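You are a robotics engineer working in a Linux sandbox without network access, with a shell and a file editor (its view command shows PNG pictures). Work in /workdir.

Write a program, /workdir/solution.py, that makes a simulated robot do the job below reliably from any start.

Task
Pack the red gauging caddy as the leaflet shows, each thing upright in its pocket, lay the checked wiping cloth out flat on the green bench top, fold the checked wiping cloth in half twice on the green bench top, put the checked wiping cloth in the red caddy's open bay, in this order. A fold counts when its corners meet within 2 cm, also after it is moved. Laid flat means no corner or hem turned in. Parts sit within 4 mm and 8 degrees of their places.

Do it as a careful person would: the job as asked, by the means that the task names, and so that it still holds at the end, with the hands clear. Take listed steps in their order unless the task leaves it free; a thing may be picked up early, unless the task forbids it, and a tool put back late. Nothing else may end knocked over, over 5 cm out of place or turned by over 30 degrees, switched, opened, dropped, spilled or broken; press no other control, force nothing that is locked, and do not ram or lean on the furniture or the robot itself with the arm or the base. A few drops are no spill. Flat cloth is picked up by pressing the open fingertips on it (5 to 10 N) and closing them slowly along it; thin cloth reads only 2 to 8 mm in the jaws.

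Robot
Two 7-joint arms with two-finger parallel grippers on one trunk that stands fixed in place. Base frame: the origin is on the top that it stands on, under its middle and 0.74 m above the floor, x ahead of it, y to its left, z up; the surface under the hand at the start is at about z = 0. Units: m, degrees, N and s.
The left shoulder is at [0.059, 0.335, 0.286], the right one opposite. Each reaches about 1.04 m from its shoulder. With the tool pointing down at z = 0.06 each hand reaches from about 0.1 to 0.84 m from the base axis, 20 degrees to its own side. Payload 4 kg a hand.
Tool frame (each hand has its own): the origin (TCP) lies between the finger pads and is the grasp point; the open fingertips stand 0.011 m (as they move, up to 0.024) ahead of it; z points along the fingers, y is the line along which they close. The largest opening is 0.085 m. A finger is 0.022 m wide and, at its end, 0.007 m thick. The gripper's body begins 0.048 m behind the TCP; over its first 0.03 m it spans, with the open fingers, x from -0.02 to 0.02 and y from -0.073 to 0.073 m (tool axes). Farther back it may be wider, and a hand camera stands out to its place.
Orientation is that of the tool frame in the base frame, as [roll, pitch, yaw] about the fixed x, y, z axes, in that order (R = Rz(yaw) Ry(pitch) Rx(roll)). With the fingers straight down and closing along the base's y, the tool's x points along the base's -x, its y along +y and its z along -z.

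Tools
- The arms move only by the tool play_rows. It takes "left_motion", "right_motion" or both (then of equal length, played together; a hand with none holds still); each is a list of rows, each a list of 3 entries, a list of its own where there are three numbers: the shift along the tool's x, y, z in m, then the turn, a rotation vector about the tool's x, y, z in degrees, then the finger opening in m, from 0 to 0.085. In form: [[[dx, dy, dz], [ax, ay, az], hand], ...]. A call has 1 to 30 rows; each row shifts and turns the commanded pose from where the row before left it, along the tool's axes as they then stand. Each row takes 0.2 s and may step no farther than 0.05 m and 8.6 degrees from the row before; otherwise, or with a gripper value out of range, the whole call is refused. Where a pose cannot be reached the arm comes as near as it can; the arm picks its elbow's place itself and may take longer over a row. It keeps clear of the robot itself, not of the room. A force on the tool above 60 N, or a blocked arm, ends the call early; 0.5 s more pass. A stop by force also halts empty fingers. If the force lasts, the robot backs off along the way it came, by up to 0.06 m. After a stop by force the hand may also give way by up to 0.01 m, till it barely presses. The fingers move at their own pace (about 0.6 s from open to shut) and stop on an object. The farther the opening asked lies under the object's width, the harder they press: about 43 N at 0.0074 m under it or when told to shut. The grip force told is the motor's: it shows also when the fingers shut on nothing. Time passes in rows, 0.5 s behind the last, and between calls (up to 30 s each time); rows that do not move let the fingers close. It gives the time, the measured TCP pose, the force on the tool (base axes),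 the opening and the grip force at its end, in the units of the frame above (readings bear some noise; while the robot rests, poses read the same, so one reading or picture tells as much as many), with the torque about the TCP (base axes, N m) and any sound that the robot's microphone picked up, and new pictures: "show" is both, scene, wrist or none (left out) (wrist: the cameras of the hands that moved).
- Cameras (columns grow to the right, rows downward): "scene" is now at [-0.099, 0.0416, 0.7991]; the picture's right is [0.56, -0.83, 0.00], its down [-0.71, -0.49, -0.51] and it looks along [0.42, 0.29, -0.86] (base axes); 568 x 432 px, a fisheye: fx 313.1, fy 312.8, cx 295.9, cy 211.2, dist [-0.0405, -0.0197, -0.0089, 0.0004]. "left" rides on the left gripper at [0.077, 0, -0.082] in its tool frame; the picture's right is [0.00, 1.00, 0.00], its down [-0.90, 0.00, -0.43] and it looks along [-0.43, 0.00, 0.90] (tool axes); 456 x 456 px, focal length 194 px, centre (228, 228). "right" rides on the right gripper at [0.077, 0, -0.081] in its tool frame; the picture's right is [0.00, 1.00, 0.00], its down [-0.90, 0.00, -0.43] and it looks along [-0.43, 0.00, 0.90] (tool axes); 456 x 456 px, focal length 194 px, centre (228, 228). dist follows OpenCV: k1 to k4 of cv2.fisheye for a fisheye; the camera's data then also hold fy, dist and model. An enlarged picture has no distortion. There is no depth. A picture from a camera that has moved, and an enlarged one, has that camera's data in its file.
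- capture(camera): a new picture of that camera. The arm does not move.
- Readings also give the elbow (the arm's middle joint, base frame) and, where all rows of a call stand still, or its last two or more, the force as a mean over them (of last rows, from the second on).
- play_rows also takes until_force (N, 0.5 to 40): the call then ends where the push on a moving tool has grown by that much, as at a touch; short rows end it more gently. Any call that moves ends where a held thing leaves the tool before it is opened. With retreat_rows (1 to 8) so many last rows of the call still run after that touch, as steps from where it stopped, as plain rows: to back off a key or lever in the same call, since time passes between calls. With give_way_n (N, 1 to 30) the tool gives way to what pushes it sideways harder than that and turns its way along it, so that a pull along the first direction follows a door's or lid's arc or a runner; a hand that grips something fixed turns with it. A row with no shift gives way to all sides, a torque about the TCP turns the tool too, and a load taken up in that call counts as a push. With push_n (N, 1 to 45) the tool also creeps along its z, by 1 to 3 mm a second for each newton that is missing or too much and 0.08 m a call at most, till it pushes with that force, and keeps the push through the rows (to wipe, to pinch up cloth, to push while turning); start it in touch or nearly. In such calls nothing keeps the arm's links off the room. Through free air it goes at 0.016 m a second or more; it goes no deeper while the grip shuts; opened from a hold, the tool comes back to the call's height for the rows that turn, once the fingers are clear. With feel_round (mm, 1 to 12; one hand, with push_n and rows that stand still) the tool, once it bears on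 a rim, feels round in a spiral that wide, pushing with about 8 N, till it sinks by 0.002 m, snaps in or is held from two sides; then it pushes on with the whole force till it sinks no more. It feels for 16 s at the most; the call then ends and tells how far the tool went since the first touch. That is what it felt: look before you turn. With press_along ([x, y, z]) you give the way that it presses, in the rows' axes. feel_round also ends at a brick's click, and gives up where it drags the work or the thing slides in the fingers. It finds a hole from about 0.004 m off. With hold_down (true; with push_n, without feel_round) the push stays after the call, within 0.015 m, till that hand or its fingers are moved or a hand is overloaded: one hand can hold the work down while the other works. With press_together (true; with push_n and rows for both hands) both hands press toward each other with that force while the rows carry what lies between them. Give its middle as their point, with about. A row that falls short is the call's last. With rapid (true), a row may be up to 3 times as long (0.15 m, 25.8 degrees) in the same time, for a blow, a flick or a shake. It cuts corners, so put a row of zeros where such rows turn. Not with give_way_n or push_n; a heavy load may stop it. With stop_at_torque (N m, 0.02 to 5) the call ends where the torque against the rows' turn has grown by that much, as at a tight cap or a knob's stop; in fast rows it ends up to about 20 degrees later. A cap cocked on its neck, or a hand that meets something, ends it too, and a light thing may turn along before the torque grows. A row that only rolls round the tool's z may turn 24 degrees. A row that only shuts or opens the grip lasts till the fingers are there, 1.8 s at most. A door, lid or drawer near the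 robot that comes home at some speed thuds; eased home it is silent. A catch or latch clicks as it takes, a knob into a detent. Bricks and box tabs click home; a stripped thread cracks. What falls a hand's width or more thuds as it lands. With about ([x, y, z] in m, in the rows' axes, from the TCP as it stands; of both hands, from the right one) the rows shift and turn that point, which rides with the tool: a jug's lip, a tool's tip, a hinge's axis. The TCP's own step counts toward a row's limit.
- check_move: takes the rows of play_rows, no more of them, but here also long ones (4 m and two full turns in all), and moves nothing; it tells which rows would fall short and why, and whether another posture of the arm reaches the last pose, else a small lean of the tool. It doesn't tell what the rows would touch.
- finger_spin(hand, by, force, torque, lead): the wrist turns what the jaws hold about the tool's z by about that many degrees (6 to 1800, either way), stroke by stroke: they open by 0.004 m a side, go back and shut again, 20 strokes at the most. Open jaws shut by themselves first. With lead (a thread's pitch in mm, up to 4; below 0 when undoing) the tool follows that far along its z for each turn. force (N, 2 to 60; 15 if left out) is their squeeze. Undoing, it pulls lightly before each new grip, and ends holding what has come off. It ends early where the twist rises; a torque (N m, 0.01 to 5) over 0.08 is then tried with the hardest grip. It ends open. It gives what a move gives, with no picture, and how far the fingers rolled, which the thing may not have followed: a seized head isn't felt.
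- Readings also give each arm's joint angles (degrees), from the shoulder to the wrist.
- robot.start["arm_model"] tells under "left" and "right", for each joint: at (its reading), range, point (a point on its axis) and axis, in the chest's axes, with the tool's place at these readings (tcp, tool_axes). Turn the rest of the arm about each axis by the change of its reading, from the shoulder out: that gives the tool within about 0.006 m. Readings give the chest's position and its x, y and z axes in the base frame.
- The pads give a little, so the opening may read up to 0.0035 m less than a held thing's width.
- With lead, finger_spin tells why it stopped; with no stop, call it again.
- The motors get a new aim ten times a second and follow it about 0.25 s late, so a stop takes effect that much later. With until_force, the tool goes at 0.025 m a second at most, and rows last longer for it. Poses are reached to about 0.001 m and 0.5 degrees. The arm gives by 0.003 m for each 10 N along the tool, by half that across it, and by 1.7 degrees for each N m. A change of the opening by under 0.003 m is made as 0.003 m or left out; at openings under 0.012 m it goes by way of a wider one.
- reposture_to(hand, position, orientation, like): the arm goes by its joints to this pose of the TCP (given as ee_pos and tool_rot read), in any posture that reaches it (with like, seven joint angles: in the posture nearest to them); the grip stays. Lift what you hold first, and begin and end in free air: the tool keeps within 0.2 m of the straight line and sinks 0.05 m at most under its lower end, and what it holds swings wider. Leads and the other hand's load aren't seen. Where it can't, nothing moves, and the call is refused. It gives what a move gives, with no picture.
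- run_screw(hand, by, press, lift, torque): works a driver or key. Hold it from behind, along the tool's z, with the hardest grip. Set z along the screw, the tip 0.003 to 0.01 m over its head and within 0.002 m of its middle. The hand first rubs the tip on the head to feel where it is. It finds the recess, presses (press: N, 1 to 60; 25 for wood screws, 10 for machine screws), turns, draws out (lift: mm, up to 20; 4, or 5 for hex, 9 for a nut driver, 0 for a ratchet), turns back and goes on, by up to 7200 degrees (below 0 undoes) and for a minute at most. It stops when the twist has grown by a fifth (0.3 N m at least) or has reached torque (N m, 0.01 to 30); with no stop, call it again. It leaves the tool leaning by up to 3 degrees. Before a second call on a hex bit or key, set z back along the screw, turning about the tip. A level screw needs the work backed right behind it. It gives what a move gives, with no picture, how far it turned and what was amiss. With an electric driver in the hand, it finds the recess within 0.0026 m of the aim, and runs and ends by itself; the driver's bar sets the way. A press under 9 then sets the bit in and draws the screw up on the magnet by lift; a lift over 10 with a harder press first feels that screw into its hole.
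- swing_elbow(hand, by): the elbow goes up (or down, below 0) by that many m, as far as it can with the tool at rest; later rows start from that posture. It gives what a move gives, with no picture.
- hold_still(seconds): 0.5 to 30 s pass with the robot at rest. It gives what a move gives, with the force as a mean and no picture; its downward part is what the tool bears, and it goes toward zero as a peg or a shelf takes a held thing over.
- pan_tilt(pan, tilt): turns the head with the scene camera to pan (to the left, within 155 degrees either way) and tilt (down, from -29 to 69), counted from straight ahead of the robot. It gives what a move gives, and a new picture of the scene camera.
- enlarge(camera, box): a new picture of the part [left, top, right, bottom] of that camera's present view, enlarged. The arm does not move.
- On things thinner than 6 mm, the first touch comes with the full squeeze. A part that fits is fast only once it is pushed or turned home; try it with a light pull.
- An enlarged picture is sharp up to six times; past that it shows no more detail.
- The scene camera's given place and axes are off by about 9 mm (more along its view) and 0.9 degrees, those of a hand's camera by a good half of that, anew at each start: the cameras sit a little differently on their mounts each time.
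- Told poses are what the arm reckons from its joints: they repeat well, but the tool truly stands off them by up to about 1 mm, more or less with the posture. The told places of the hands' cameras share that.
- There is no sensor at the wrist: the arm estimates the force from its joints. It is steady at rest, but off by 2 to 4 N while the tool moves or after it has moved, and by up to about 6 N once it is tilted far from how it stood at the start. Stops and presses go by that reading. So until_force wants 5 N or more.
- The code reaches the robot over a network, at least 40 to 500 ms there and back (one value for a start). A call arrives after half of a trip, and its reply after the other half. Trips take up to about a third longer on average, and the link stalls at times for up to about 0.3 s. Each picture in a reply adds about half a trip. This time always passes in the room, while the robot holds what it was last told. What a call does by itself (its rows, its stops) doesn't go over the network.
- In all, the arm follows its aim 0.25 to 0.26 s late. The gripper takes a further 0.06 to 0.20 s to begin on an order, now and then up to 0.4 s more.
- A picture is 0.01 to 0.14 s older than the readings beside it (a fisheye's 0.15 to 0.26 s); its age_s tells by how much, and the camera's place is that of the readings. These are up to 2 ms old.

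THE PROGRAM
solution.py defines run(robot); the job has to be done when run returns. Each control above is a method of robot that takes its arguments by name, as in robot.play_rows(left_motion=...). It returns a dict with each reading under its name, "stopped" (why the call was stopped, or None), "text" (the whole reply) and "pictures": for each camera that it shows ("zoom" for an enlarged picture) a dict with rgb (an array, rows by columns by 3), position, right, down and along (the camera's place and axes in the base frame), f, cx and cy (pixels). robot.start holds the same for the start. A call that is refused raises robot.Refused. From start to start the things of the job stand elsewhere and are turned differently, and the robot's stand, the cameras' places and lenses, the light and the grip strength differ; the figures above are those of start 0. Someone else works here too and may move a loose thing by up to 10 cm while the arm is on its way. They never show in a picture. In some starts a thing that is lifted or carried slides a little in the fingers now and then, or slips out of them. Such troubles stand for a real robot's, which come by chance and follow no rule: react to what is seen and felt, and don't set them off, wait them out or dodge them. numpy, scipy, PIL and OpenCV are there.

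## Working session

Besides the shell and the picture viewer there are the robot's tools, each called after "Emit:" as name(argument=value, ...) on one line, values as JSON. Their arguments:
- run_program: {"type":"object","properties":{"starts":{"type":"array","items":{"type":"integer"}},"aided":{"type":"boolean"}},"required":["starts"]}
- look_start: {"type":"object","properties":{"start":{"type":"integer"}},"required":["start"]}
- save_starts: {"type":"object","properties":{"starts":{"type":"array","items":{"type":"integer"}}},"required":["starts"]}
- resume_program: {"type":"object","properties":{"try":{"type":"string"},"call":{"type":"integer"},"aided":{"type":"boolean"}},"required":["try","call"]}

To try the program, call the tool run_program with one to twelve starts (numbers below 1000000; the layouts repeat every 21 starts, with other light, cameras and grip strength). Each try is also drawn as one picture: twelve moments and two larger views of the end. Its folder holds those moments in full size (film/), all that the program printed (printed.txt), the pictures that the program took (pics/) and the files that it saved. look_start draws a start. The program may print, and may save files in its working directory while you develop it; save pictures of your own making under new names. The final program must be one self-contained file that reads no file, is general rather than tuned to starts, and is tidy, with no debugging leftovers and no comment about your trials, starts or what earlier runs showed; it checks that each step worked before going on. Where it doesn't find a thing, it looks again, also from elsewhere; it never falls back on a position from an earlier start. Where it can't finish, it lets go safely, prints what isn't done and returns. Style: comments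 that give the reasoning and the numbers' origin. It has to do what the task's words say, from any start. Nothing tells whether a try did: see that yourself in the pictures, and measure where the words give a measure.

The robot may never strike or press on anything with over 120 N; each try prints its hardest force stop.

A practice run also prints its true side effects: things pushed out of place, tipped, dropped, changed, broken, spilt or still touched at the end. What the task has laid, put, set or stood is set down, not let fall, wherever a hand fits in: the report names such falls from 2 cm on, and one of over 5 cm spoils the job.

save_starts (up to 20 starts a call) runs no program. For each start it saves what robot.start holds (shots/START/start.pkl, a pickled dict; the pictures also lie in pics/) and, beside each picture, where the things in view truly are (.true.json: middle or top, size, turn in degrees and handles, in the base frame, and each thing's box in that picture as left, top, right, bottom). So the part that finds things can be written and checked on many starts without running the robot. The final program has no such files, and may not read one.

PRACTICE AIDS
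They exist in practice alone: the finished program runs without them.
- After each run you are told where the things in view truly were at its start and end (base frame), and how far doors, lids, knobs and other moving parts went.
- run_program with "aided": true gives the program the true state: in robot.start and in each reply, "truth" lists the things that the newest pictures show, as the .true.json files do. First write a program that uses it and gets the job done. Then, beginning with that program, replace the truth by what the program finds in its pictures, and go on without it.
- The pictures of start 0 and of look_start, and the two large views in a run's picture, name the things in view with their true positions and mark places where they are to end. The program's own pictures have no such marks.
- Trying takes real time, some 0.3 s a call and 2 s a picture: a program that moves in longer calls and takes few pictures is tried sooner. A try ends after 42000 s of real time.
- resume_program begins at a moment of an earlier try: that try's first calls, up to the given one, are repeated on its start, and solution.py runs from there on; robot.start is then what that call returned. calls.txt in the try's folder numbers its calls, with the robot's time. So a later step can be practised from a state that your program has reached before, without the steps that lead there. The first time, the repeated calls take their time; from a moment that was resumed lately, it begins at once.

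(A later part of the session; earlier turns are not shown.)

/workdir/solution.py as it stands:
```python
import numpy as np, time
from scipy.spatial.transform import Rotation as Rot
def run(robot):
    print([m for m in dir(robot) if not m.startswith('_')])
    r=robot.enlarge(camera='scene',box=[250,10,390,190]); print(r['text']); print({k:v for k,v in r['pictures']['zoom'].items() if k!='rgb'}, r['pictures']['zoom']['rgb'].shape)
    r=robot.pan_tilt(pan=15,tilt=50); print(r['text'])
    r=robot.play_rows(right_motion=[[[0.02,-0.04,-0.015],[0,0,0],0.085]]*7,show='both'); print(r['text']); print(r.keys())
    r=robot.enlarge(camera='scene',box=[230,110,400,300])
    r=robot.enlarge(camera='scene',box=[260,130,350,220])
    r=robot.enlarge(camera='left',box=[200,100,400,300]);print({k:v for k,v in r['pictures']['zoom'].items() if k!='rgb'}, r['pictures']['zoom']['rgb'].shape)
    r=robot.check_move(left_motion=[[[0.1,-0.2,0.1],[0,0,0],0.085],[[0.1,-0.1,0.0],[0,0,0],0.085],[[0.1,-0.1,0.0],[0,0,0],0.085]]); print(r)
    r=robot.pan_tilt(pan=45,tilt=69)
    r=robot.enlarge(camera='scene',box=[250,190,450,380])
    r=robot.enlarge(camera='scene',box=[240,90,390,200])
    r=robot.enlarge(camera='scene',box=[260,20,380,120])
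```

Emit:
run_program(starts=[8], aided=true)

```text
start 8: the program ran to its end; ended at 8 s after 11 calls; force stops 0; side effects: none; picture: runs/003_start8/film.png
truly, at the start (base frame, m): dip bottle middle [0.221, -0.088, 0.048], turned 107.0 degrees; dip bottle middle [0.236, 0.177, 0.048], turned -45.0 degrees; dip tape middle [0.093, 0.098, 0.032], turned -76.0 degrees; water paste tub middle [0.053, 0.197, 0.026], turned 164.0 degrees; fuel paste tub middle [0.167, 0.083, 0.029], turned 156.0 degrees; dip weight middle [0.187, 0.143, 0.044], turned -135.0 degrees; safety torch middle [0.299, 0.118, 0.048], turned 141.0 degrees; cased thermometer middle [0.117, -0.018, 0.072], turned -135.0 degrees; checked wiping cloth middle [0.547, 0.611, 0.004], its own corners [[0.497, 0.641, 0.002], [0.351, 0.508, 0.014], [0.639, 0.62, 0.002], [0.742, 0.7, 0.001]], 70% lying open; green bench top top [0.403, 0.304, 0.0], turned -135.0 degrees; red caddy's open bay top [0.218, 0.425, 0.004], turned -135.0 degrees; leaflet middle [0.462, 0.079, 0.133], turned -138.0 degrees; gauging caddy middle [0.269, 0.375, 0.019], turned -135.0 degrees
truly, at the end (base frame, m): dip bottle middle [0.221, -0.088, 0.048], turned 107.0 degrees; dip bottle middle [0.236, 0.177, 0.048], turned -45.0 degrees; dip tape middle [0.093, 0.098, 0.032], turned -76.0 degrees; water paste tub middle [0.053, 0.197, 0.026], turned 164.0 degrees; fuel paste tub middle [0.167, 0.083, 0.029], turned 156.0 degrees; dip weight middle [0.187, 0.143, 0.044], turned -135.0 degrees; safety torch middle [0.299, 0.118, 0.048], turned 141.0 degrees; cased thermometer middle [0.117, -0.018, 0.072], turned -135.0 degrees; checked wiping cloth middle [0.547, 0.611, 0.004], its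 own corners [[0.497, 0.641, 0.002], [0.351, 0.508, 0.014], [0.639, 0.62, 0.002], [0.742, 0.7, 0.001]], 70% lying open; green bench top top [0.403, 0.304, 0.0], turned -135.0 degrees; red caddy's open bay top [0.218, 0.425, 0.004], turned -135.0 degrees; gauging caddy middle [0.269, 0.375, 0.019], turned -135.0 degrees
00e-04,  4.311e-01]), 'along': array([ 4.311e-01,  1.000e-04, -9.023e-01]), 'f': 443.4, 'cx': 63.8, 'cy': 291.8, 'age_s': 0.104} (456, 456, 3)
{'stopped': None, 'text': 'left hand would fall short: row 2, 3 (row 2: joint 4 at its end (1 is at the shoulder); short by 0.01 m and 0.0 degrees; no clear posture reaches the last pose from here; it does with the tool turned by [0.0, 15.0, 0.0] degrees about the base axes)', 'left hand would fall short': 'row 2, 3 (row 2: joint 4 at its end (1 is at the shoulder); short by 0.01 m and 0.0 degrees; no clear posture reaches the last pose from here; it does with the tool turned by [0.0, 15.0, 0.0] degrees about the base axes)', 'truth': [{'name': 'dip bottle', 'centre': [0.221, -0.088, 0.048], 'size': [0.046, 0.046, 0.095], 'yaw': 107.0, 'tilt': 0, 'foot_top_z': [0.0, 0.095]}, {'name': 'dip bottle', 'centre': [0.236, 0.177, 0.048], 'size': [0.046, 0.046, 0.095], 'yaw': -45.0, 'tilt': 0, 'foot_top_z': [0.0, 0.095]}, {'name': 'dip tape', 'centre': [0.093, 0.098, 0.032], 'size': [0.024, 0.06, 0.064], 'yaw': -76.0, 'tilt': 0, 'foot_top_z': [0.0, 0.064]}, {'name': 'water paste tub', 'centre': [0.053, 0.197, 0.026], 'size': [0.039, 0.039, 0.052], 'yaw': 164.0, 'tilt': 0, 'foot_top_z': [0.0, 0.052]}, {'name': 'fuel paste tub', 'centre': [0.167, 0.083, 0.029], 'size': [0.033, 0.033, 0.058], 'yaw': 156.0, 'tilt': 0, 'foot_top_z': [0.0, 0.058]}, {'name': 'dip weight', 'centre': [0.187, 0.143, 0.044], 'size': [0.022, 0.022, 0.088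], 'yaw': -135.0, 'tilt': 0, 'foot_top_z': [0.0, 0.088]}, {'name': 'safety torch', 'centre': [0.299, 0.118, 0.048], 'size': [0.032, 0.032, 0.096], 'yaw': 141.0, 'tilt': 0, 'foot_top_z': [0.0, 0.096]}, {'name': 'cased thermometer', 'centre': [0.117, -0.018, 0.072], 'size': [0.018, 0.018, 0.136], 'yaw': -135.0, 'tilt': 0, 'foot_top_z': [0.004, 0.14]}, {'name': 'checked wiping cloth', 'centre': [0.547, 0.611, 0.004], 'corners': [[0.682, 0.52, 0.004], [0.742, 0.7, 0.001], [0.424, 0.692, 0.011], [0.351, 0.508, 0.014]], 'top_z': 0.026, 'own_corners': [[0.497, 0.641, 0.002], [0.351, 0.508, 0.014], [0.639, 0.62, 0.002], [0.742, 0.7, 0.001]], 'lies_open': 0.7}, {'name': 'green bench top', 'top': [0.403, 0.304, 0.0], 'size': [1.48, 0.7], 'yaw': -135.0}, {'name': "red caddy's open bay", 'top': [0.218, 0.425, 0.004], 'size': [0.194, 0.194], 'yaw': -135.0}, {'name': 'gauging caddy', 'centre': [0.269, 0.375, 0.019], 'size': [0.202, 0.344, 0.038], 'yaw': -135.0, 'tilt': 0, 'foot_top_z': [0.0, 0.038]}], 'pictures': {}}
```

```bash
cd /workdir; ls runs/003_start8 runs/003_start8/*/; cat runs/003_start8/calls.txt; cut -c1-400 runs/003_start8/printed.txt | head -70
```

```text
runs/003_start8:
calls.txt
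film
film.png
pics
printed.txt
solution.py

runs/003_start8/film/:
00_0s.png
01_0s.png
02_2s.png
03_2s.png
04_2s.png
05_5s.png
06_5s.png
07_7s.png
08_7s.png
09_7s.png
10_8s.png
11_8s.png

runs/003_start8/pics/:
000_left.json
000_left.png
000_right.json
000_right.png
000_scene.json
000_scene.png
001_zoom.json
001_zoom.png
002_scene.json
002_scene.png
003_right.json
003_right.png
003_scene.json
003_scene.png
004_zoom.json
004_zoom.png
005_zoom.json
005_zoom.png
006_zoom.json
006_zoom.png
008_scene.json
008_scene.png
009_zoom.json
009_zoom.png
010_zoom.json
010_zoom.png
011_zoom.json
011_zoom.png
1 0.1 s enlarge
2 1.7 s pan_tilt
3 4.5 s play_rows
4 5.0 s enlarge
5 5.2 s enlarge
6 5.5 s enlarge
7 5.7 s check_move
8 7.3 s pan_tilt
9 7.5 s enlarge
10 7.7 s enlarge
11 8.0 s enlarge
['Refused', 'start']
2.44 times; it has an f, cx and cy of its own
{'position': array([-0.105,  0.009,  0.785]), 'right': array([ 0.1601, -0.9871,  0.    ]), 'down': array([-0.9379, -0.1522, -0.3117]), 'along': array([ 0.3077,  0.0499, -0.9502]), 'f': 763.1, 'cx': 206.9, 'cy': 619.6, 'age_s': 0.198} (568, 568, 3)
t: 1.7
left_ee_pos: [0.4321, 0.6159, 0.2529]
left_tool_rot: [-180.0, 0.1, -180.0]
left_ft_force: [-0.3, 0.2, 0.0]
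left_wrist_torque: [-0.03, -0.03, 0.0]
left_grip_width: 0.0852
left_gripper_force: 0.1
left_joint angles: [-30.7, 24.3, 10.6, 85.8, -4.6, 70.3, -138.1]
left_elbow: [0.2072, 0.424, 0.6689]
right_ee_pos: [0.3723, 0.0518, 0.3372]
right_tool_rot: [179.9, 0.0, -179.8]
right_ft_force: [0.0, 0.0, 0.1]
right_wrist_torque: [-0.02, 0.03, -0.09]
right_grip_width: 0.0852
right_gripper_force: 0.1
right_joint angles: [50.6, 25.1, 0.1, 68.5, -0.1, 86.2, 129.7]
right_elbow: [0.1779, -0.1948, 0.667]
chest position: [0.0, -0.0001, 0.2858]
chest axes: [[1.0, 0.0, 0.0], [0.0, 1.0, 0.0], [0.0, 0.0, 1.0]]
head pan, tilt: [15.0, 50.0]
t: 4.5
left_ee_pos: [0.4319, 0.6161, 0.2529]
left_tool_rot: [-180.0, 0.1, -180.0]
left_ft_force: [0.1, -0.3, 0.7]
left_wrist_torque: [0.06, 0.0, 0.0]
left_grip_width: 0.0852
left_gripper_force: 0.1
left_joint angles: [-30.7, 24.3, 10.6, 85.8, -4.6, 70.3, -138.1]
left_elbow: [0.2072, 0.424, 0.6689]
right_ee_pos: [0.2334, -0.228, 0.4415]
right_tool_rot: [179.9, 0.1, -179.8]
right_ft_force: [0.5, 0.4, -0.1]
right_wrist_torque: [-0.09, 0.16, -0.01]
right_grip_width: 0.0852
right_gripper_force: 0.0
right_joint angles: [41.0, -15.3, 7.0, 94.4, 1.8, 100.7, 146.3]
right_elbow: [-0.0199, -0.4061, 0.692]
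right joints allow a turn about the tool's z of: [360.0, -90.0]
chest position: [0.0, -0.0001, 0.2858]
chest axes: [[1.0, 0.0, 0.0], [0.0, 1.0, 0.0], [0.0, 0.0, 1.0]]
head pan, tilt: [15.0, 50.0]
dict_keys(['stopped', 'text', 't', 'left_ee_pos', 'left_tool_rot', 'left_ft_force', 'left_wrist_torque', 'left_grip_width', 'left_gripper_force', 'left_joint angles', 'left_elbow', 'right_ee_pos', 'right_tool_rot', 'right_ft_force', 'right_wrist_torque', 'right_grip_width', 'right_gripper_force', 'right_joint angles', 'right_elbow', "right joints allow a turn about the tool's z of", 'chest positio
{'position': array([0.3554, 0.6159, 0.335 ]), 'right': array([3.e-04, 1.e+00, 2.e-04]), 'down': array([ 9.023e-01, -4.000e-04,  4.311e-01]), 'along': array([ 4.311e-01,  1.000e-04, -9.023e-01]), 'f': 443.4, 'cx': 63.8, 'cy': 291.8, 'age_s': 0.104} (456, 456, 3)
{'stopped': None, 'text': 'left hand would fall short: row 2, 3 (row 2: joint 4 at its end (1 is at the shoulder); short by 0.01 m and 0.0 degrees; no clear posture reaches the last pose from here; it does with the tool turned by [0.0, 15.0, 0.0] degrees about the base axes)', 'left hand would fall short': 'row 2, 3 (row 2: joint 4 at its end (1 is at the shoulder); short by 0.01 m and 0.0 degrees
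```

View /workdir/runs/003_start8/pics/003_scene.png

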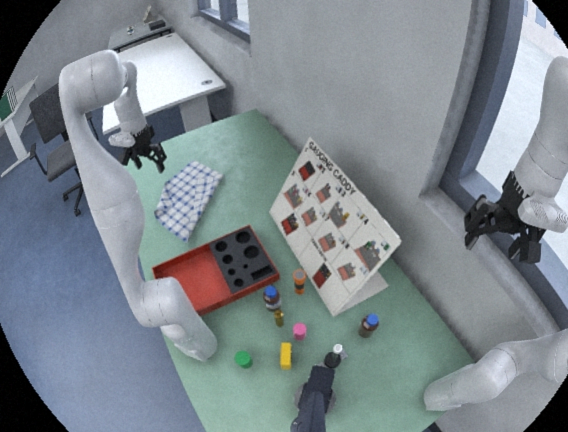

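View /workdir/runs/003_start8/pics/004_zoom.png

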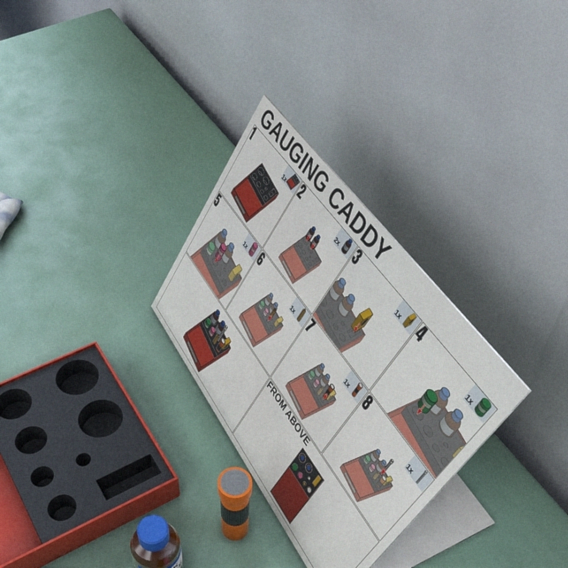

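View /workdir/runs/003_start8/pics/009_zoom.png

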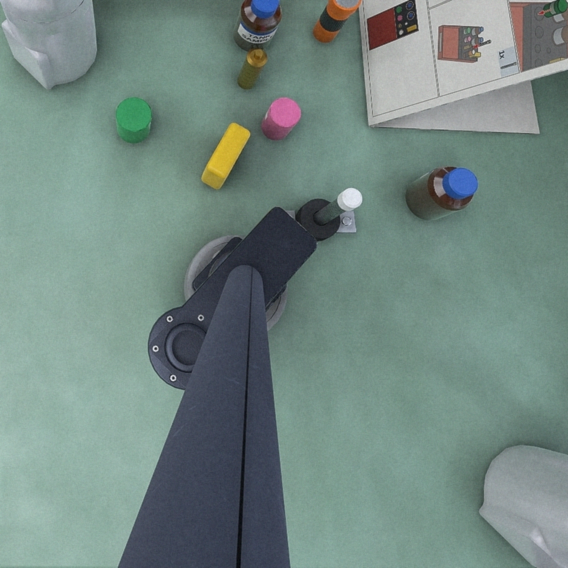

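View /workdir/runs/003_start8/pics/006_zoom.png

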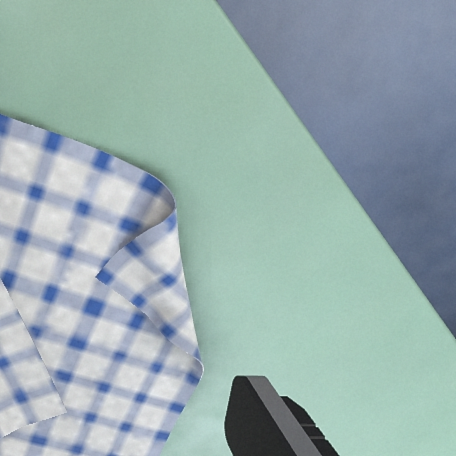

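```bash
cd /workdir
cat > lib0.py <<'E'
import numpy as np, time
from scipy.spatial.transform import Rotation as Rot
def Rm(rpy): return Rot.from_euler('xyz',rpy,degrees=True).as_matrix()
def down(yaw,tilt=0.0):
    """yaw: heading of the tool's -x (the way the camera looks) ; tilt: fingers lean forward"""
    return Rot.from_euler('z',yaw,degrees=True).as_matrix()@Rot.from_euler('y',-tilt,degrees=True).as_matrix()@np.diag([-1.,1,-1])
class Bot:
    def __init__(s,robot): s.r=robot; s.last=robot.start; s.g={'left':0.085,'right':0.085}
    def pose(s,h): return np.array(s.last[h+'_ee_pos']),Rm(s.last[h+'_tool_rot'])
    def rows(s,h,way,step=0.04,turn=8.0,start=None):
        p,R=start or s.pose(h); out=[]
        for q,Q,g in way:
            q=np.array(q,float); Q=R if Q is None else Q; g=s.g[h] if g is None else g; s.g[h]=g
            rv=Rot.from_matrix(R.T@Q).as_rotvec(degrees=True)
            n=max(1,int(np.ceil(max(np.linalg.norm(q-p)/step,np.linalg.norm(rv)/turn))))
            d=(q-p)/n; dR=Rot.from_rotvec(rv/n,degrees=True).as_matrix()
            for i in range(n):
                out.append([(R.T@d).tolist(),(rv/n).tolist(),float(g)]); R=R@dR
            p=q;R=Q
        return out
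    def go(s,h,way,step=0.04,turn=8.0,**k):
        rows=s.rows(h,way,step,turn)
        for i in range(0,len(rows),30):
            kk=dict(k)
            if i+30<len(rows): kk.pop('show',None)
            s.last=s.r.play_rows(**{h+'_motion':rows[i:i+30]},**kk)
            if s.last['stopped']: print('STOP',s.last['stopped']); break
        p,R=s.pose(h)
        print(h,'at',p,'err',np.round(p-way[-1][0],4),'q',s.last[h+'_joint angles'],'F',s.last[h+'_ft_force'],'w',s.last[h+'_grip_width'],[ (k,v) for k,v in s.last.items() if 'short' in k or 'sound' in k])
        return s.last
E
cat lib0.py > solution.py; cat >> solution.py <<'E'
def run(robot):
    b=Bot(robot)
    b.go('right',[([0.25,-0.25,0.44],None,None)])
    # cloth from above
    b.go('left',[([0.60,0.61,0.22],down(0,-20),None)],show='wrist')
    robot.enlarge(camera='left',box=[90,60,366,336])
    b.go('left',[([0.50,0.61,0.25],down(0,0),None),([0.36,0.36,0.2],down(-45,0),None)],show='wrist')
    robot.enlarge(camera='left',box=[100,20,356,276])
    b.go('left',[([0.33,0.30,0.25],down(-45,35),None)],show='wrist')
    robot.enlarge(camera='left',box=[60,0,396,300])
    robot.enlarge(camera='left',box=[60,0,228,168])
    robot.enlarge(camera='left',box=[228,0,396,168])
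    robot.enlarge(camera='left',box=[60,120,228,288])
    robot.enlarge(camera='left',box=[228,120,396,288])
E
```

```text
(no output)
```

Emit:
run_program(starts=[9])

```text
start 9: the program ran to its end; ended at 11 s after 11 calls; force stops 0; side effects: none; picture: runs/004_start9/film.png
truly, at the start (base frame, m): dip bottle middle [0.007, 0.202, 0.048], turned -155.0 degrees; dip bottle middle [0.208, -0.056, 0.048], turned -107.0 degrees; dip tape middle [0.125, 0.231, 0.032], turned -72.0 degrees; water paste tub middle [0.319, 0.081, 0.026], turned 177.0 degrees; fuel paste tub middle [0.17, 0.057, 0.029], turned 134.0 degrees; dip weight middle [0.199, 0.149, 0.044], turned -12.0 degrees; safety torch middle [0.236, 0.208, 0.048], turned -141.0 degrees; cased thermometer middle [0.117, -0.018, 0.072], turned -135.0 degrees; checked wiping cloth middle [0.549, 0.588, 0.004], its own corners [[0.504, 0.626, 0.002], [0.34, 0.516, 0.014], [0.641, 0.584, 0.002], [0.755, 0.648, 0.001]], 69% lying open; green bench top top [0.403, 0.304, 0.0], turned -135.0 degrees; leaflet middle [0.598, 0.18, 0.133], turned -131.0 degrees; gauging caddy middle [0.269, 0.375, 0.019], turned -135.0 degrees
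truly, at the end (base frame, m): dip bottle middle [0.007, 0.202, 0.048], turned -155.0 degrees; dip bottle middle [0.208, -0.056, 0.048], turned -107.0 degrees; dip tape middle [0.125, 0.231, 0.032], turned -72.0 degrees; water paste tub middle [0.319, 0.081, 0.026], turned 177.0 degrees; fuel paste tub middle [0.17, 0.057, 0.029], turned 134.0 degrees; dip weight middle [0.199, 0.149, 0.044], turned -12.0 degrees; safety torch middle [0.236, 0.208, 0.048], turned -141.0 degrees; cased thermometer middle [0.117, -0.018, 0.072], turned -135.0 degrees; checked wiping cloth middle [0.549, 0.588, 0.004], its own corners [[0.504, 0.626, 0.002], [0.34, 0.516, 0.014], [0.641, 0.584, 0.002], [0.755, 0.648, 0.001]], 69% lying open; green bench top top [0.403, 0.304, 0.0], turned -135.0 degrees; red caddy's open bay top [0.218, 0.425, 0.004], turned -135.0 degrees; gauging caddy middle [0.269, 0.375, 0.019], turned -135.0 degrees; leaflet middle [0.598, 0.18, 0.133], turned -131.0 degrees
right at [ 0.2489 -0.2499  0.4408] err [-0.0011  0.0001  0.0008] q [38.3, -15.0, 10.2, 94.3, 2.6, 100.4, 152.1] F [-0.5, -1.3, 1.3] w 0.0851 []
left at [0.5951 0.6082 0.221 ] err [-0.0049 -0.0018  0.001 ] q [-22.6, 65.7, 9.4, 14.1, 0.2, 117.3, -151.9] F [-0.5, -0.2, 1.0] w 0.0851 []
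left at [0.3597 0.3593 0.2002] err [-0.0003 -0.0007  0.0002] q [-13.4, 7.6, -8.9, 120.5, 2.1, 52.0, -131.7] F [-0.9, -0.1, 0.4] w 0.0851 []
left at [0.3305 0.3012 0.251 ] err [0.0005 0.0012 0.001 ] q [-20.6, -10.0, 11.9, 138.8, -43.2, 51.7, -74.8] F [-1.6, -0.8, -0.8] w 0.0851 []
```

```bash
cd /workdir; cat > mm.py <<'E'
import sys,cv2,numpy as np,glob
# usage: mm.py out cols size files...
out,cols,size=sys.argv[1],int(sys.argv[2]),int(sys.argv[3])
ims=[]
for f in sys.argv[4:]:
    im=cv2.imread(f); s=size/max(im.shape[:2])
    im=cv2.resize(im,None,fx=s,fy=s,interpolation=cv2.INTER_AREA if s<1 else cv2.INTER_CUBIC)
    c=np.zeros((size,size,3),np.uint8); c[:im.shape[0],:im.shape[1]]=im[:size,:size]
    cv2.putText(c,f.split('/')[-1][:-4],(4,14),0,0.45,(0,255,255),1)
    ims.append(c)
while len(ims)%cols: ims.append(ims[0]*0)
cv2.imwrite(out,np.vstack([np.hstack(ims[i:i+cols]) for i in range(0,len(ims),cols)]))
E
P=runs/004_start9/pics; ls $P | grep png; python3 mm.py /tmp/a.png 3 500 $P/002_left.png $P/003_zoom.png $P/004_left.png $P/005_zoom.png $P/006_left.png $P/007_zoom.png; python3 mm.py /tmp/b.png 2 600 $P/008*.png $P/009*.png $P/010*.png $P/011*.png
```

```text
000_left.png
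000_right.png
000_scene.png
002_left.png
003_zoom.png
004_left.png
006_zoom.png
007_left.png
008_zoom.png
009_zoom.png
010_zoom.png
011_zoom.png
012_zoom.png[ WARN:0@0.060] global loadsave.cpp:275 findDecoder imread_('runs/004_start9/pics/005_zoom.png'): can't open/read file: check file path/integrity
Traceback (most recent call last):
  File "/workdir/mm.py", line 6, in <module>
    im=cv2.imread(f); s=size/max(im.shape[:2])
                                 ^^^^^^^^
AttributeError: 'NoneType' object has no attribute 'shape'
```

View /tmp/a.png

```text
The path /tmp/a.png does not exist. Please provide a valid path.
```

View /tmp/b.png

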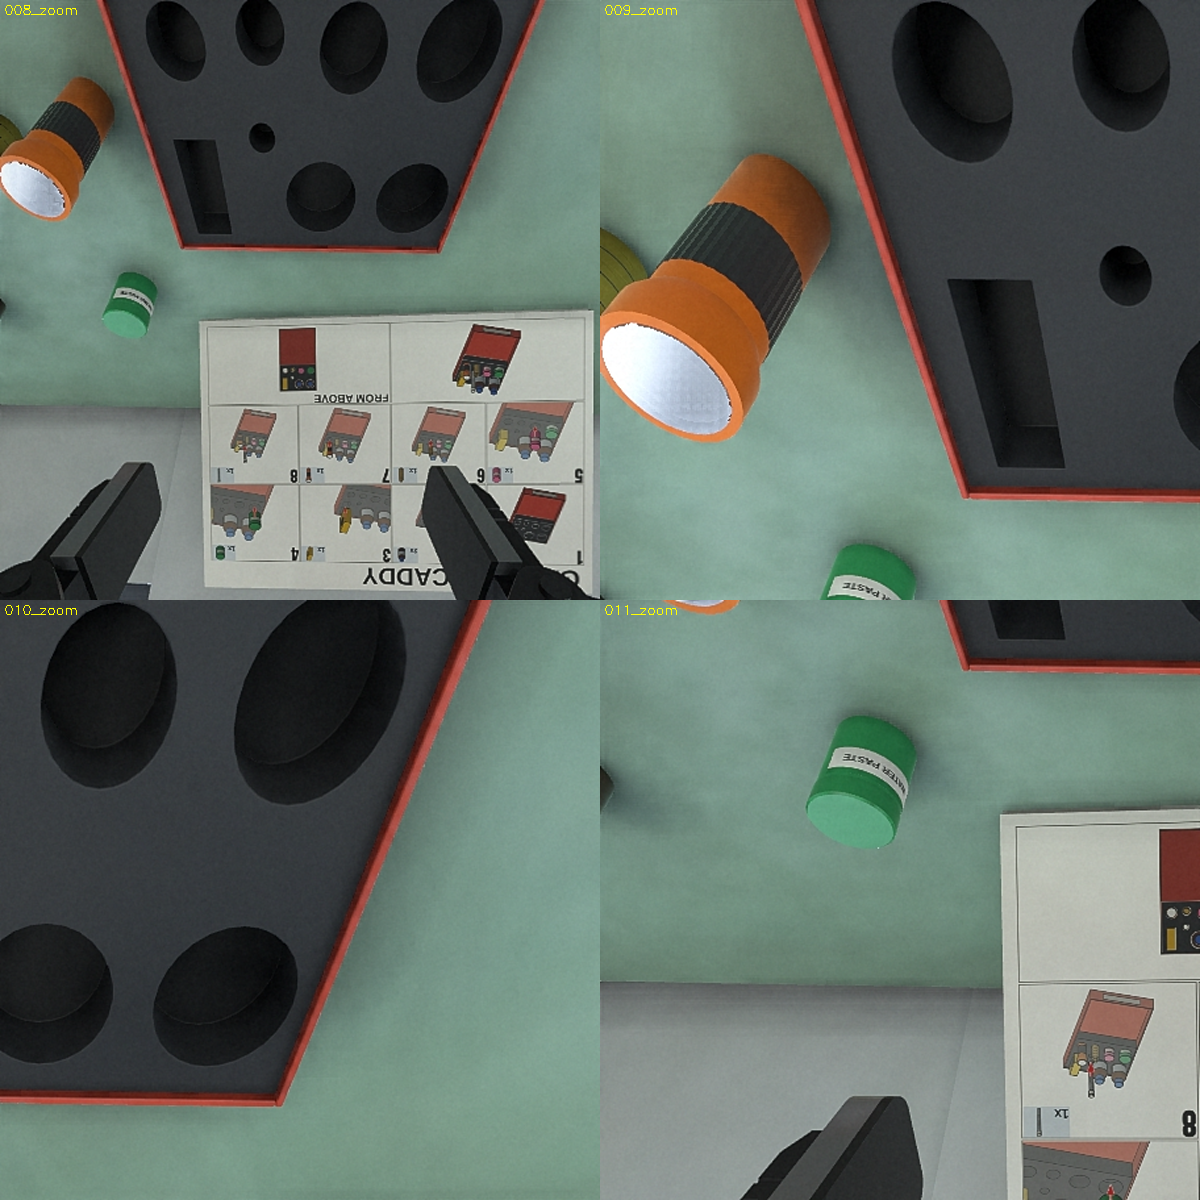

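```bash
cd /workdir; P=runs/004_start9/pics; python3 mm.py /tmp/a.png 2 600 $P/002_left.png $P/003_zoom.png $P/004_left.png $P/006_zoom.png; python3 - <<'E'
import cv2
im=cv2.imread('/workdir/runs/004_start9/pics/012_zoom.png')
im=cv2.rotate(im,cv2.ROTATE_180)
cv2.imwrite('/tmp/c.png',cv2.resize(im,None,fx=2.2,fy=2.2,interpolation=cv2.INTER_CUBIC))
E
```

```text
(no output)
```

View /tmp/a.png

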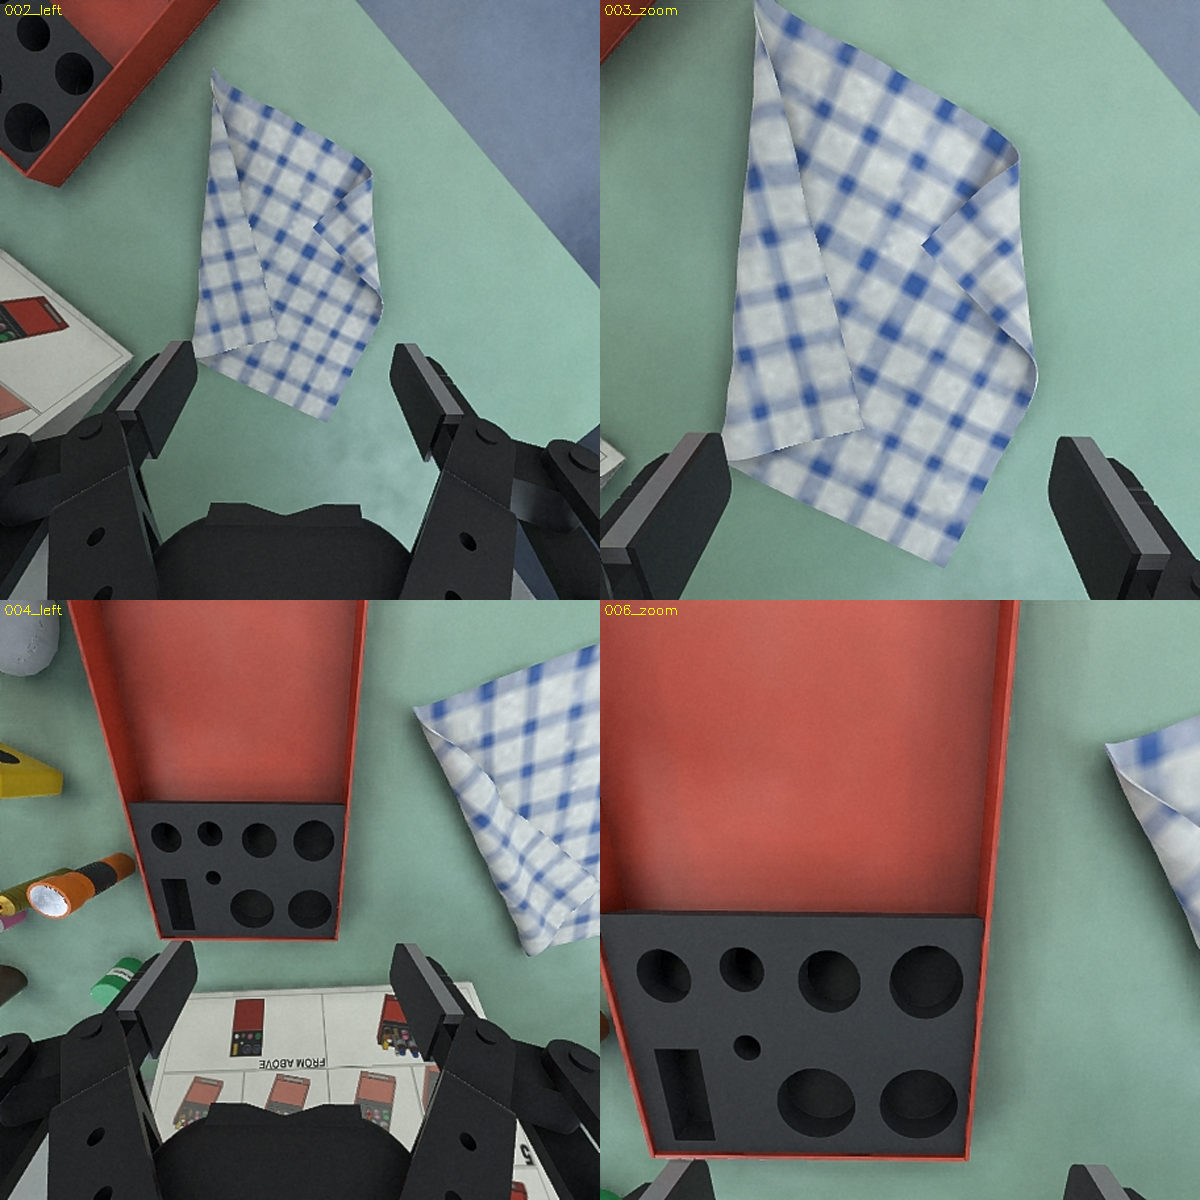

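View /tmp/c.png

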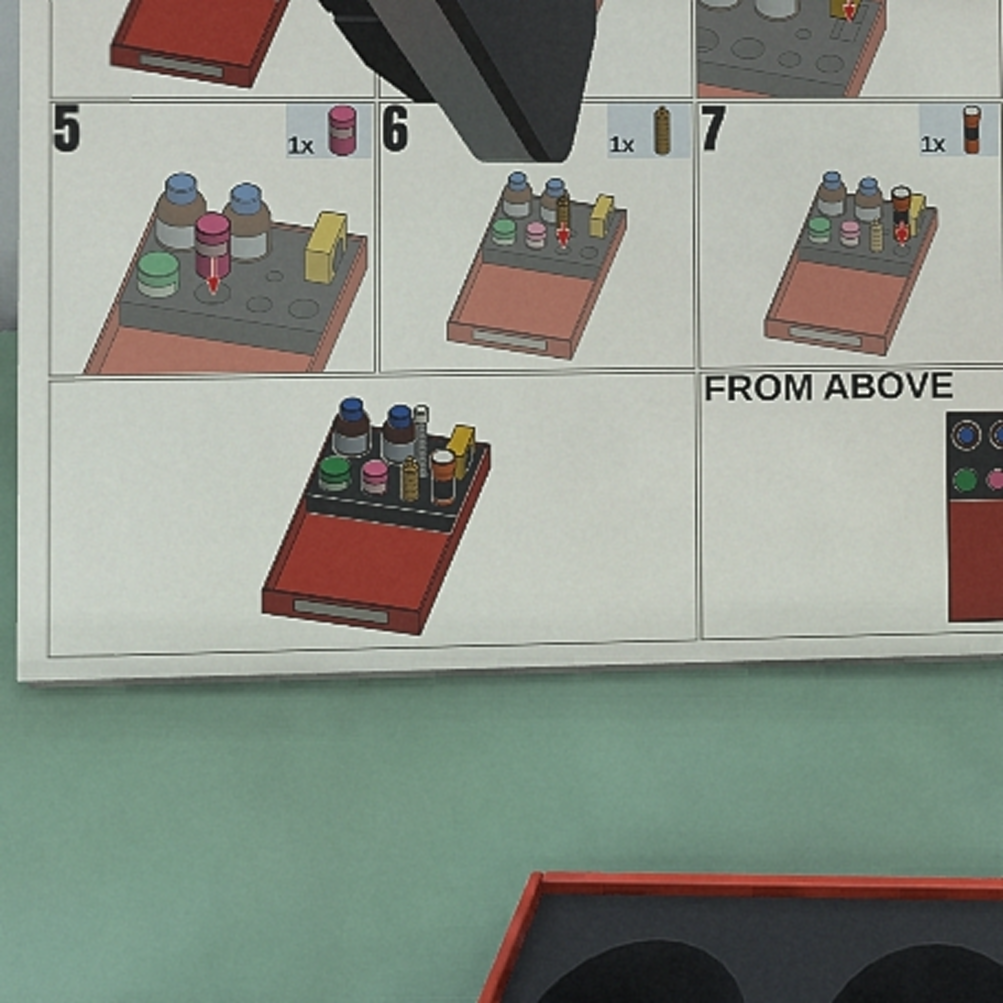

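```bash
cd /workdir
cat >> lib0.py <<'E'
np.set_printoptions(precision=4,suppress=True)
def cloth(r):
    for t in r.get('truth',[]):
        if 'cloth' in t['name']: return t
def corners(r): return np.array(cloth(r)['own_corners'])
def yaw_for(d,near):
    """tool heading whose closing line is along d, nearest to heading near"""
    a=np.degrees(np.arctan2(d[1],d[0]))-90
    return near+(a-near+90)%180-90
def pinch(b,p,yaw,w=0.03,n=6,tilt=0,steps=8,z0=0.07):
    R=down(yaw,tilt)
    b.go('left',[([p[0],p[1],z0],R,w),([p[0],p[1],0.032],R,w)])
    r=b.go('left',[([p[0],p[1],0.0],R,w)],until_force=5.0)
    z=b.pose('left')[0][2]
    r=b.last=b.r.play_rows(left_motion=[[[0,0,0],[0,0,0],w]]*3+[[[0,0,0],[0,0,0],max(0,w*(1-(i+1)/steps))] for i in range(steps)]+[[[0,0,0],[0,0,0],0]]*2,push_n=n)
    b.g['left']=0
    print('pinch touch z',z,'end',r['left_ee_pos'],r['left_ft_force'],r['left_grip_width'],r['stopped'],r['t'])
def side(b): b.r.enlarge(camera='scene',box=[200,90,360,250])
def over(b,c=(0.52,0.62)):
    r=b.go('left',[([c[0]+0.0,c[1],0.30],down(30,0),None)],show='wrist')
    b.r.enlarge(camera='left',box=[88,10,368,290]); t=cloth(r); print('CLOTH',t and (t['own_corners'],t['lies_open'],t['top_z'])); return r
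E
cat lib0.py > solution.py; cat >> solution.py <<'E'
def run(robot):
    b=Bot(robot); t0=time.time()
    robot.pan_tilt(pan=40,tilt=45)
    C=corners(over(b)); m=(C[1]+C[3])/2; h=(C[3]-C[1])/2; n=np.array([-h[1],h[0],0])
    goal={0:m+n,2:m-n}
    for k in (0,2):
        d=goal[k]-C[k]; d[2]=0; L=np.linalg.norm(d); d/=L
        p=C[k]+d*0.025
        yaw=yaw_for(d,30)
        pinch(b,p,yaw,w=0.03)
        side(b)
        b.go('left',[([p[0],p[1],0.05],None,None)],show='wrist'); side(b)
        q=p+d*L*0.5
        b.go('left',[([q[0],q[1],0.09],None,None)],step=0.02,show='wrist'); side(b)
        q=goal[k]-d*0.02
        b.go('left',[([q[0],q[1],0.035],None,None)],step=0.02,show='wrist'); side(b)
        b.go('left',[([q[0],q[1],0.035],None,0.04),([q[0],q[1],0.035],None,0.04),([q[0],q[1],0.12],None,0.04)])
        C=corners(over(b))
    print(time.time()-t0)
E
```

```text
(no output)
```

Emit:
run_program(starts=[1], aided=true)

```text
start 1: the program ran to its end; ended at 55 s after 29 calls; force stops 0; side effects: none; picture: runs/005_start1/film.png
truly, at the start (base frame, m): dip bottle middle [0.311, 0.118, 0.048], turned -59.0 degrees; dip bottle middle [0.179, -0.044, 0.048], turned -111.0 degrees; dip tape middle [0.153, 0.183, 0.032], turned 154.0 degrees; water paste tub middle [0.243, 0.081, 0.026], turned 42.0 degrees; fuel paste tub middle [0.04, 0.237, 0.029], turned -153.0 degrees; dip weight middle [0.225, 0.148, 0.044], turned -175.0 degrees; safety torch middle [0.179, 0.099, 0.048], turned 155.0 degrees; cased thermometer middle [0.117, -0.018, 0.072], turned -135.0 degrees; checked wiping cloth middle [0.512, 0.63, 0.004], its own corners [[0.464, 0.663, 0.002], [0.312, 0.537, 0.014], [0.604, 0.635, 0.002], [0.711, 0.711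, 0.001]], 69% lying open; green bench top top [0.403, 0.304, 0.0], turned -135.0 degrees; red caddy's open bay top [0.218, 0.425, 0.004], turned -135.0 degrees; leaflet middle [0.533, 0.13, 0.133], turned -134.0 degrees; gauging caddy middle [0.269, 0.375, 0.019], turned -135.0 degrees
truly, at the end (base frame, m): dip bottle middle [0.311, 0.118, 0.048], turned -59.0 degrees; dip bottle middle [0.179, -0.044, 0.048], turned -111.0 degrees; dip tape middle [0.153, 0.183, 0.032], turned 154.0 degrees; water paste tub middle [0.243, 0.081, 0.026], turned 42.0 degrees; fuel paste tub middle [0.04, 0.237, 0.029], turned -153.0 degrees; dip weight middle [0.225, 0.148, 0.044], turned -175.0 degrees; safety torch middle [0.179, 0.099, 0.048], turned 155.0 degrees; cased thermometer middle [0.117, -0.018, 0.072], turned -135.0 degrees; checked wiping cloth middle [0.5, 0.659, 0.003], its own corners [[0.414, 0.848, 0.0], [0.301, 0.561, 0.012], [0.594, 0.653, 0.002], [0.7, 0.727, 0.001]], 78% lying open; green bench top top [0.403, 0.304, 0.0], turned -135.0 degrees; red caddy's open bay top [0.218, 0.425, 0.004], turned -135.0 degrees; leaflet middle [0.533, 0.13, 0.133], turned -134.0 degrees; gauging caddy middle [0.269, 0.375, 0.019], turned -135.0 degrees
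left hand): the force on the tool changed by as much as was asked; the commanded pose now lies on the row's line, as far along as the tool got
left at [0.459  0.6876 0.0256] err [0.001  0.0003 0.0256] q [-25.3, 51.5, 29.2, 87.9, -30.7, 48.7, -128.0] F [1.2, 1.1, 1.2] w 0.0304 []
pinch touch z 0.0256 end [0.4596, 0.6876, 0.026] [1.3, 0.3, 6.5] 0.0023 None 16.3
left at [0.4569 0.6858 0.0462] err [-0.0011 -0.0015 -0.0038] q [-24.7, 49.4, 30.2, 88.0, -29.9, 50.8, -128.2] F [1.1, 0.9, 0.7] w 0.002 []
left at [0.438  0.7677 0.0904] err [-0.0003  0.0002  0.0004] q [-33.2, 50.6, 31.9, 75.1, -27.9, 62.1, -125.0] F [-0.9, 2.1, -0.4] w 0.002 []
left at [0.4303 0.805  0.0352] err [0.001  0.0009 0.0002] q [-37.8, 57.6, 30.3, 70.8, -30.1, 59.3, -122.0] F [-0.8, 1.2, -0.3] w 0.002 []
left at [0.4287 0.8024 0.12  ] err [-0.0006 -0.0017  0.    ] q [-36.8, 51.0, 32.9, 67.9, -27.3, 68.4, -124.0] F [0.4, 1.7, -1.1] w 0.04 []
left at [0.5209 0.6208 0.2991] err [ 0.0009  0.0008 -0.0009] q [-11.9, 36.6, 41.6, 63.0, -23.1, 88.1, -161.7] F [0.5, 1.0, 0.5] w 0.04 []
CLOTH ([[0.414, 0.848, 0.0], [0.3, 0.56, 0.009], [0.593, 0.653, 0.002], [0.699, 0.727, 0.001]], 0.79, 0.021)
left at [0.5935 0.6265 0.0328] err [-0.0001 -0.0015  0.0008] q [-16.1, 58.2, 27.8, 68.8, -27.4, 59.1, -135.3] F [-1.1, 1.6, 0.5] w 0.0299 []
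STOP stopped in row 1 (left hand): the force on the tool changed by as much as was asked; the commanded pose now lies on the row's line, as far along as the tool got
left at [0.5938 0.6271 0.026 ] err [ 0.0002 -0.0009  0.026 ] q [-16.2, 58.8, 27.6, 68.9, -27.7, 58.5, -135.1] F [-0.4, 1.9, 2.1] w 0.0299 []
pinch touch z 0.026 end [0.5947, 0.6277, 0.026] [0.1, 0.8, 5.3] 0.0 None 42.4
left at [0.5924 0.6272 0.0457] err [-0.0012 -0.0008 -0.0043] q [-16.2, 57.0, 28.1, 68.7, -27.3, 60.5, -134.8] F [1.1, 1.7, -0.2] w 0.0 []
left at [0.5969 0.5141 0.0905] err [0.0005 0.0003 0.0005] q [-3.0, 48.8, 30.2, 78.2, -26.1, 59.6, -143.5] F [-1.1, 2.9, 0.1] w 0.0 []
left at [0.5978 0.4448 0.0352] err [-0.0002  0.0003  0.0002] q [3.9, 51.7, 28.7, 84.6, -29.1, 51.0, -147.2] F [0.6, 2.7, -0.9] w 0.0 []
left at [0.5984 0.4448 0.1205] err [0.0004 0.0003 0.0005] q [5.5, 44.8, 32.2, 80.8, -25.5, 61.4, -150.0] F [-0.4, 3.2, 0.4] w 0.04 []
left at [0.521  0.619  0.2989] err [ 0.001  -0.001  -0.0011] q [-11.9, 36.6, 41.8, 63.0, -23.5, 88.3, -161.6] F [0.5, 0.2, 0.4] w 0.04 []
CLOTH ([[0.414, 0.848, 0.0], [0.301, 0.561, 0.012], [0.594, 0.653, 0.002], [0.7, 0.727, 0.001]], 0.78, 0.021)
388.7455840110779
```

```bash
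cd /workdir; R=$(ls -d runs/* | tail -1); python3 mm.py /tmp/a.png 5 360 $(ls $R/pics/*zoom.png $R/pics/*left.png | sort | tail -n +3)
```

```text
(no output)
```

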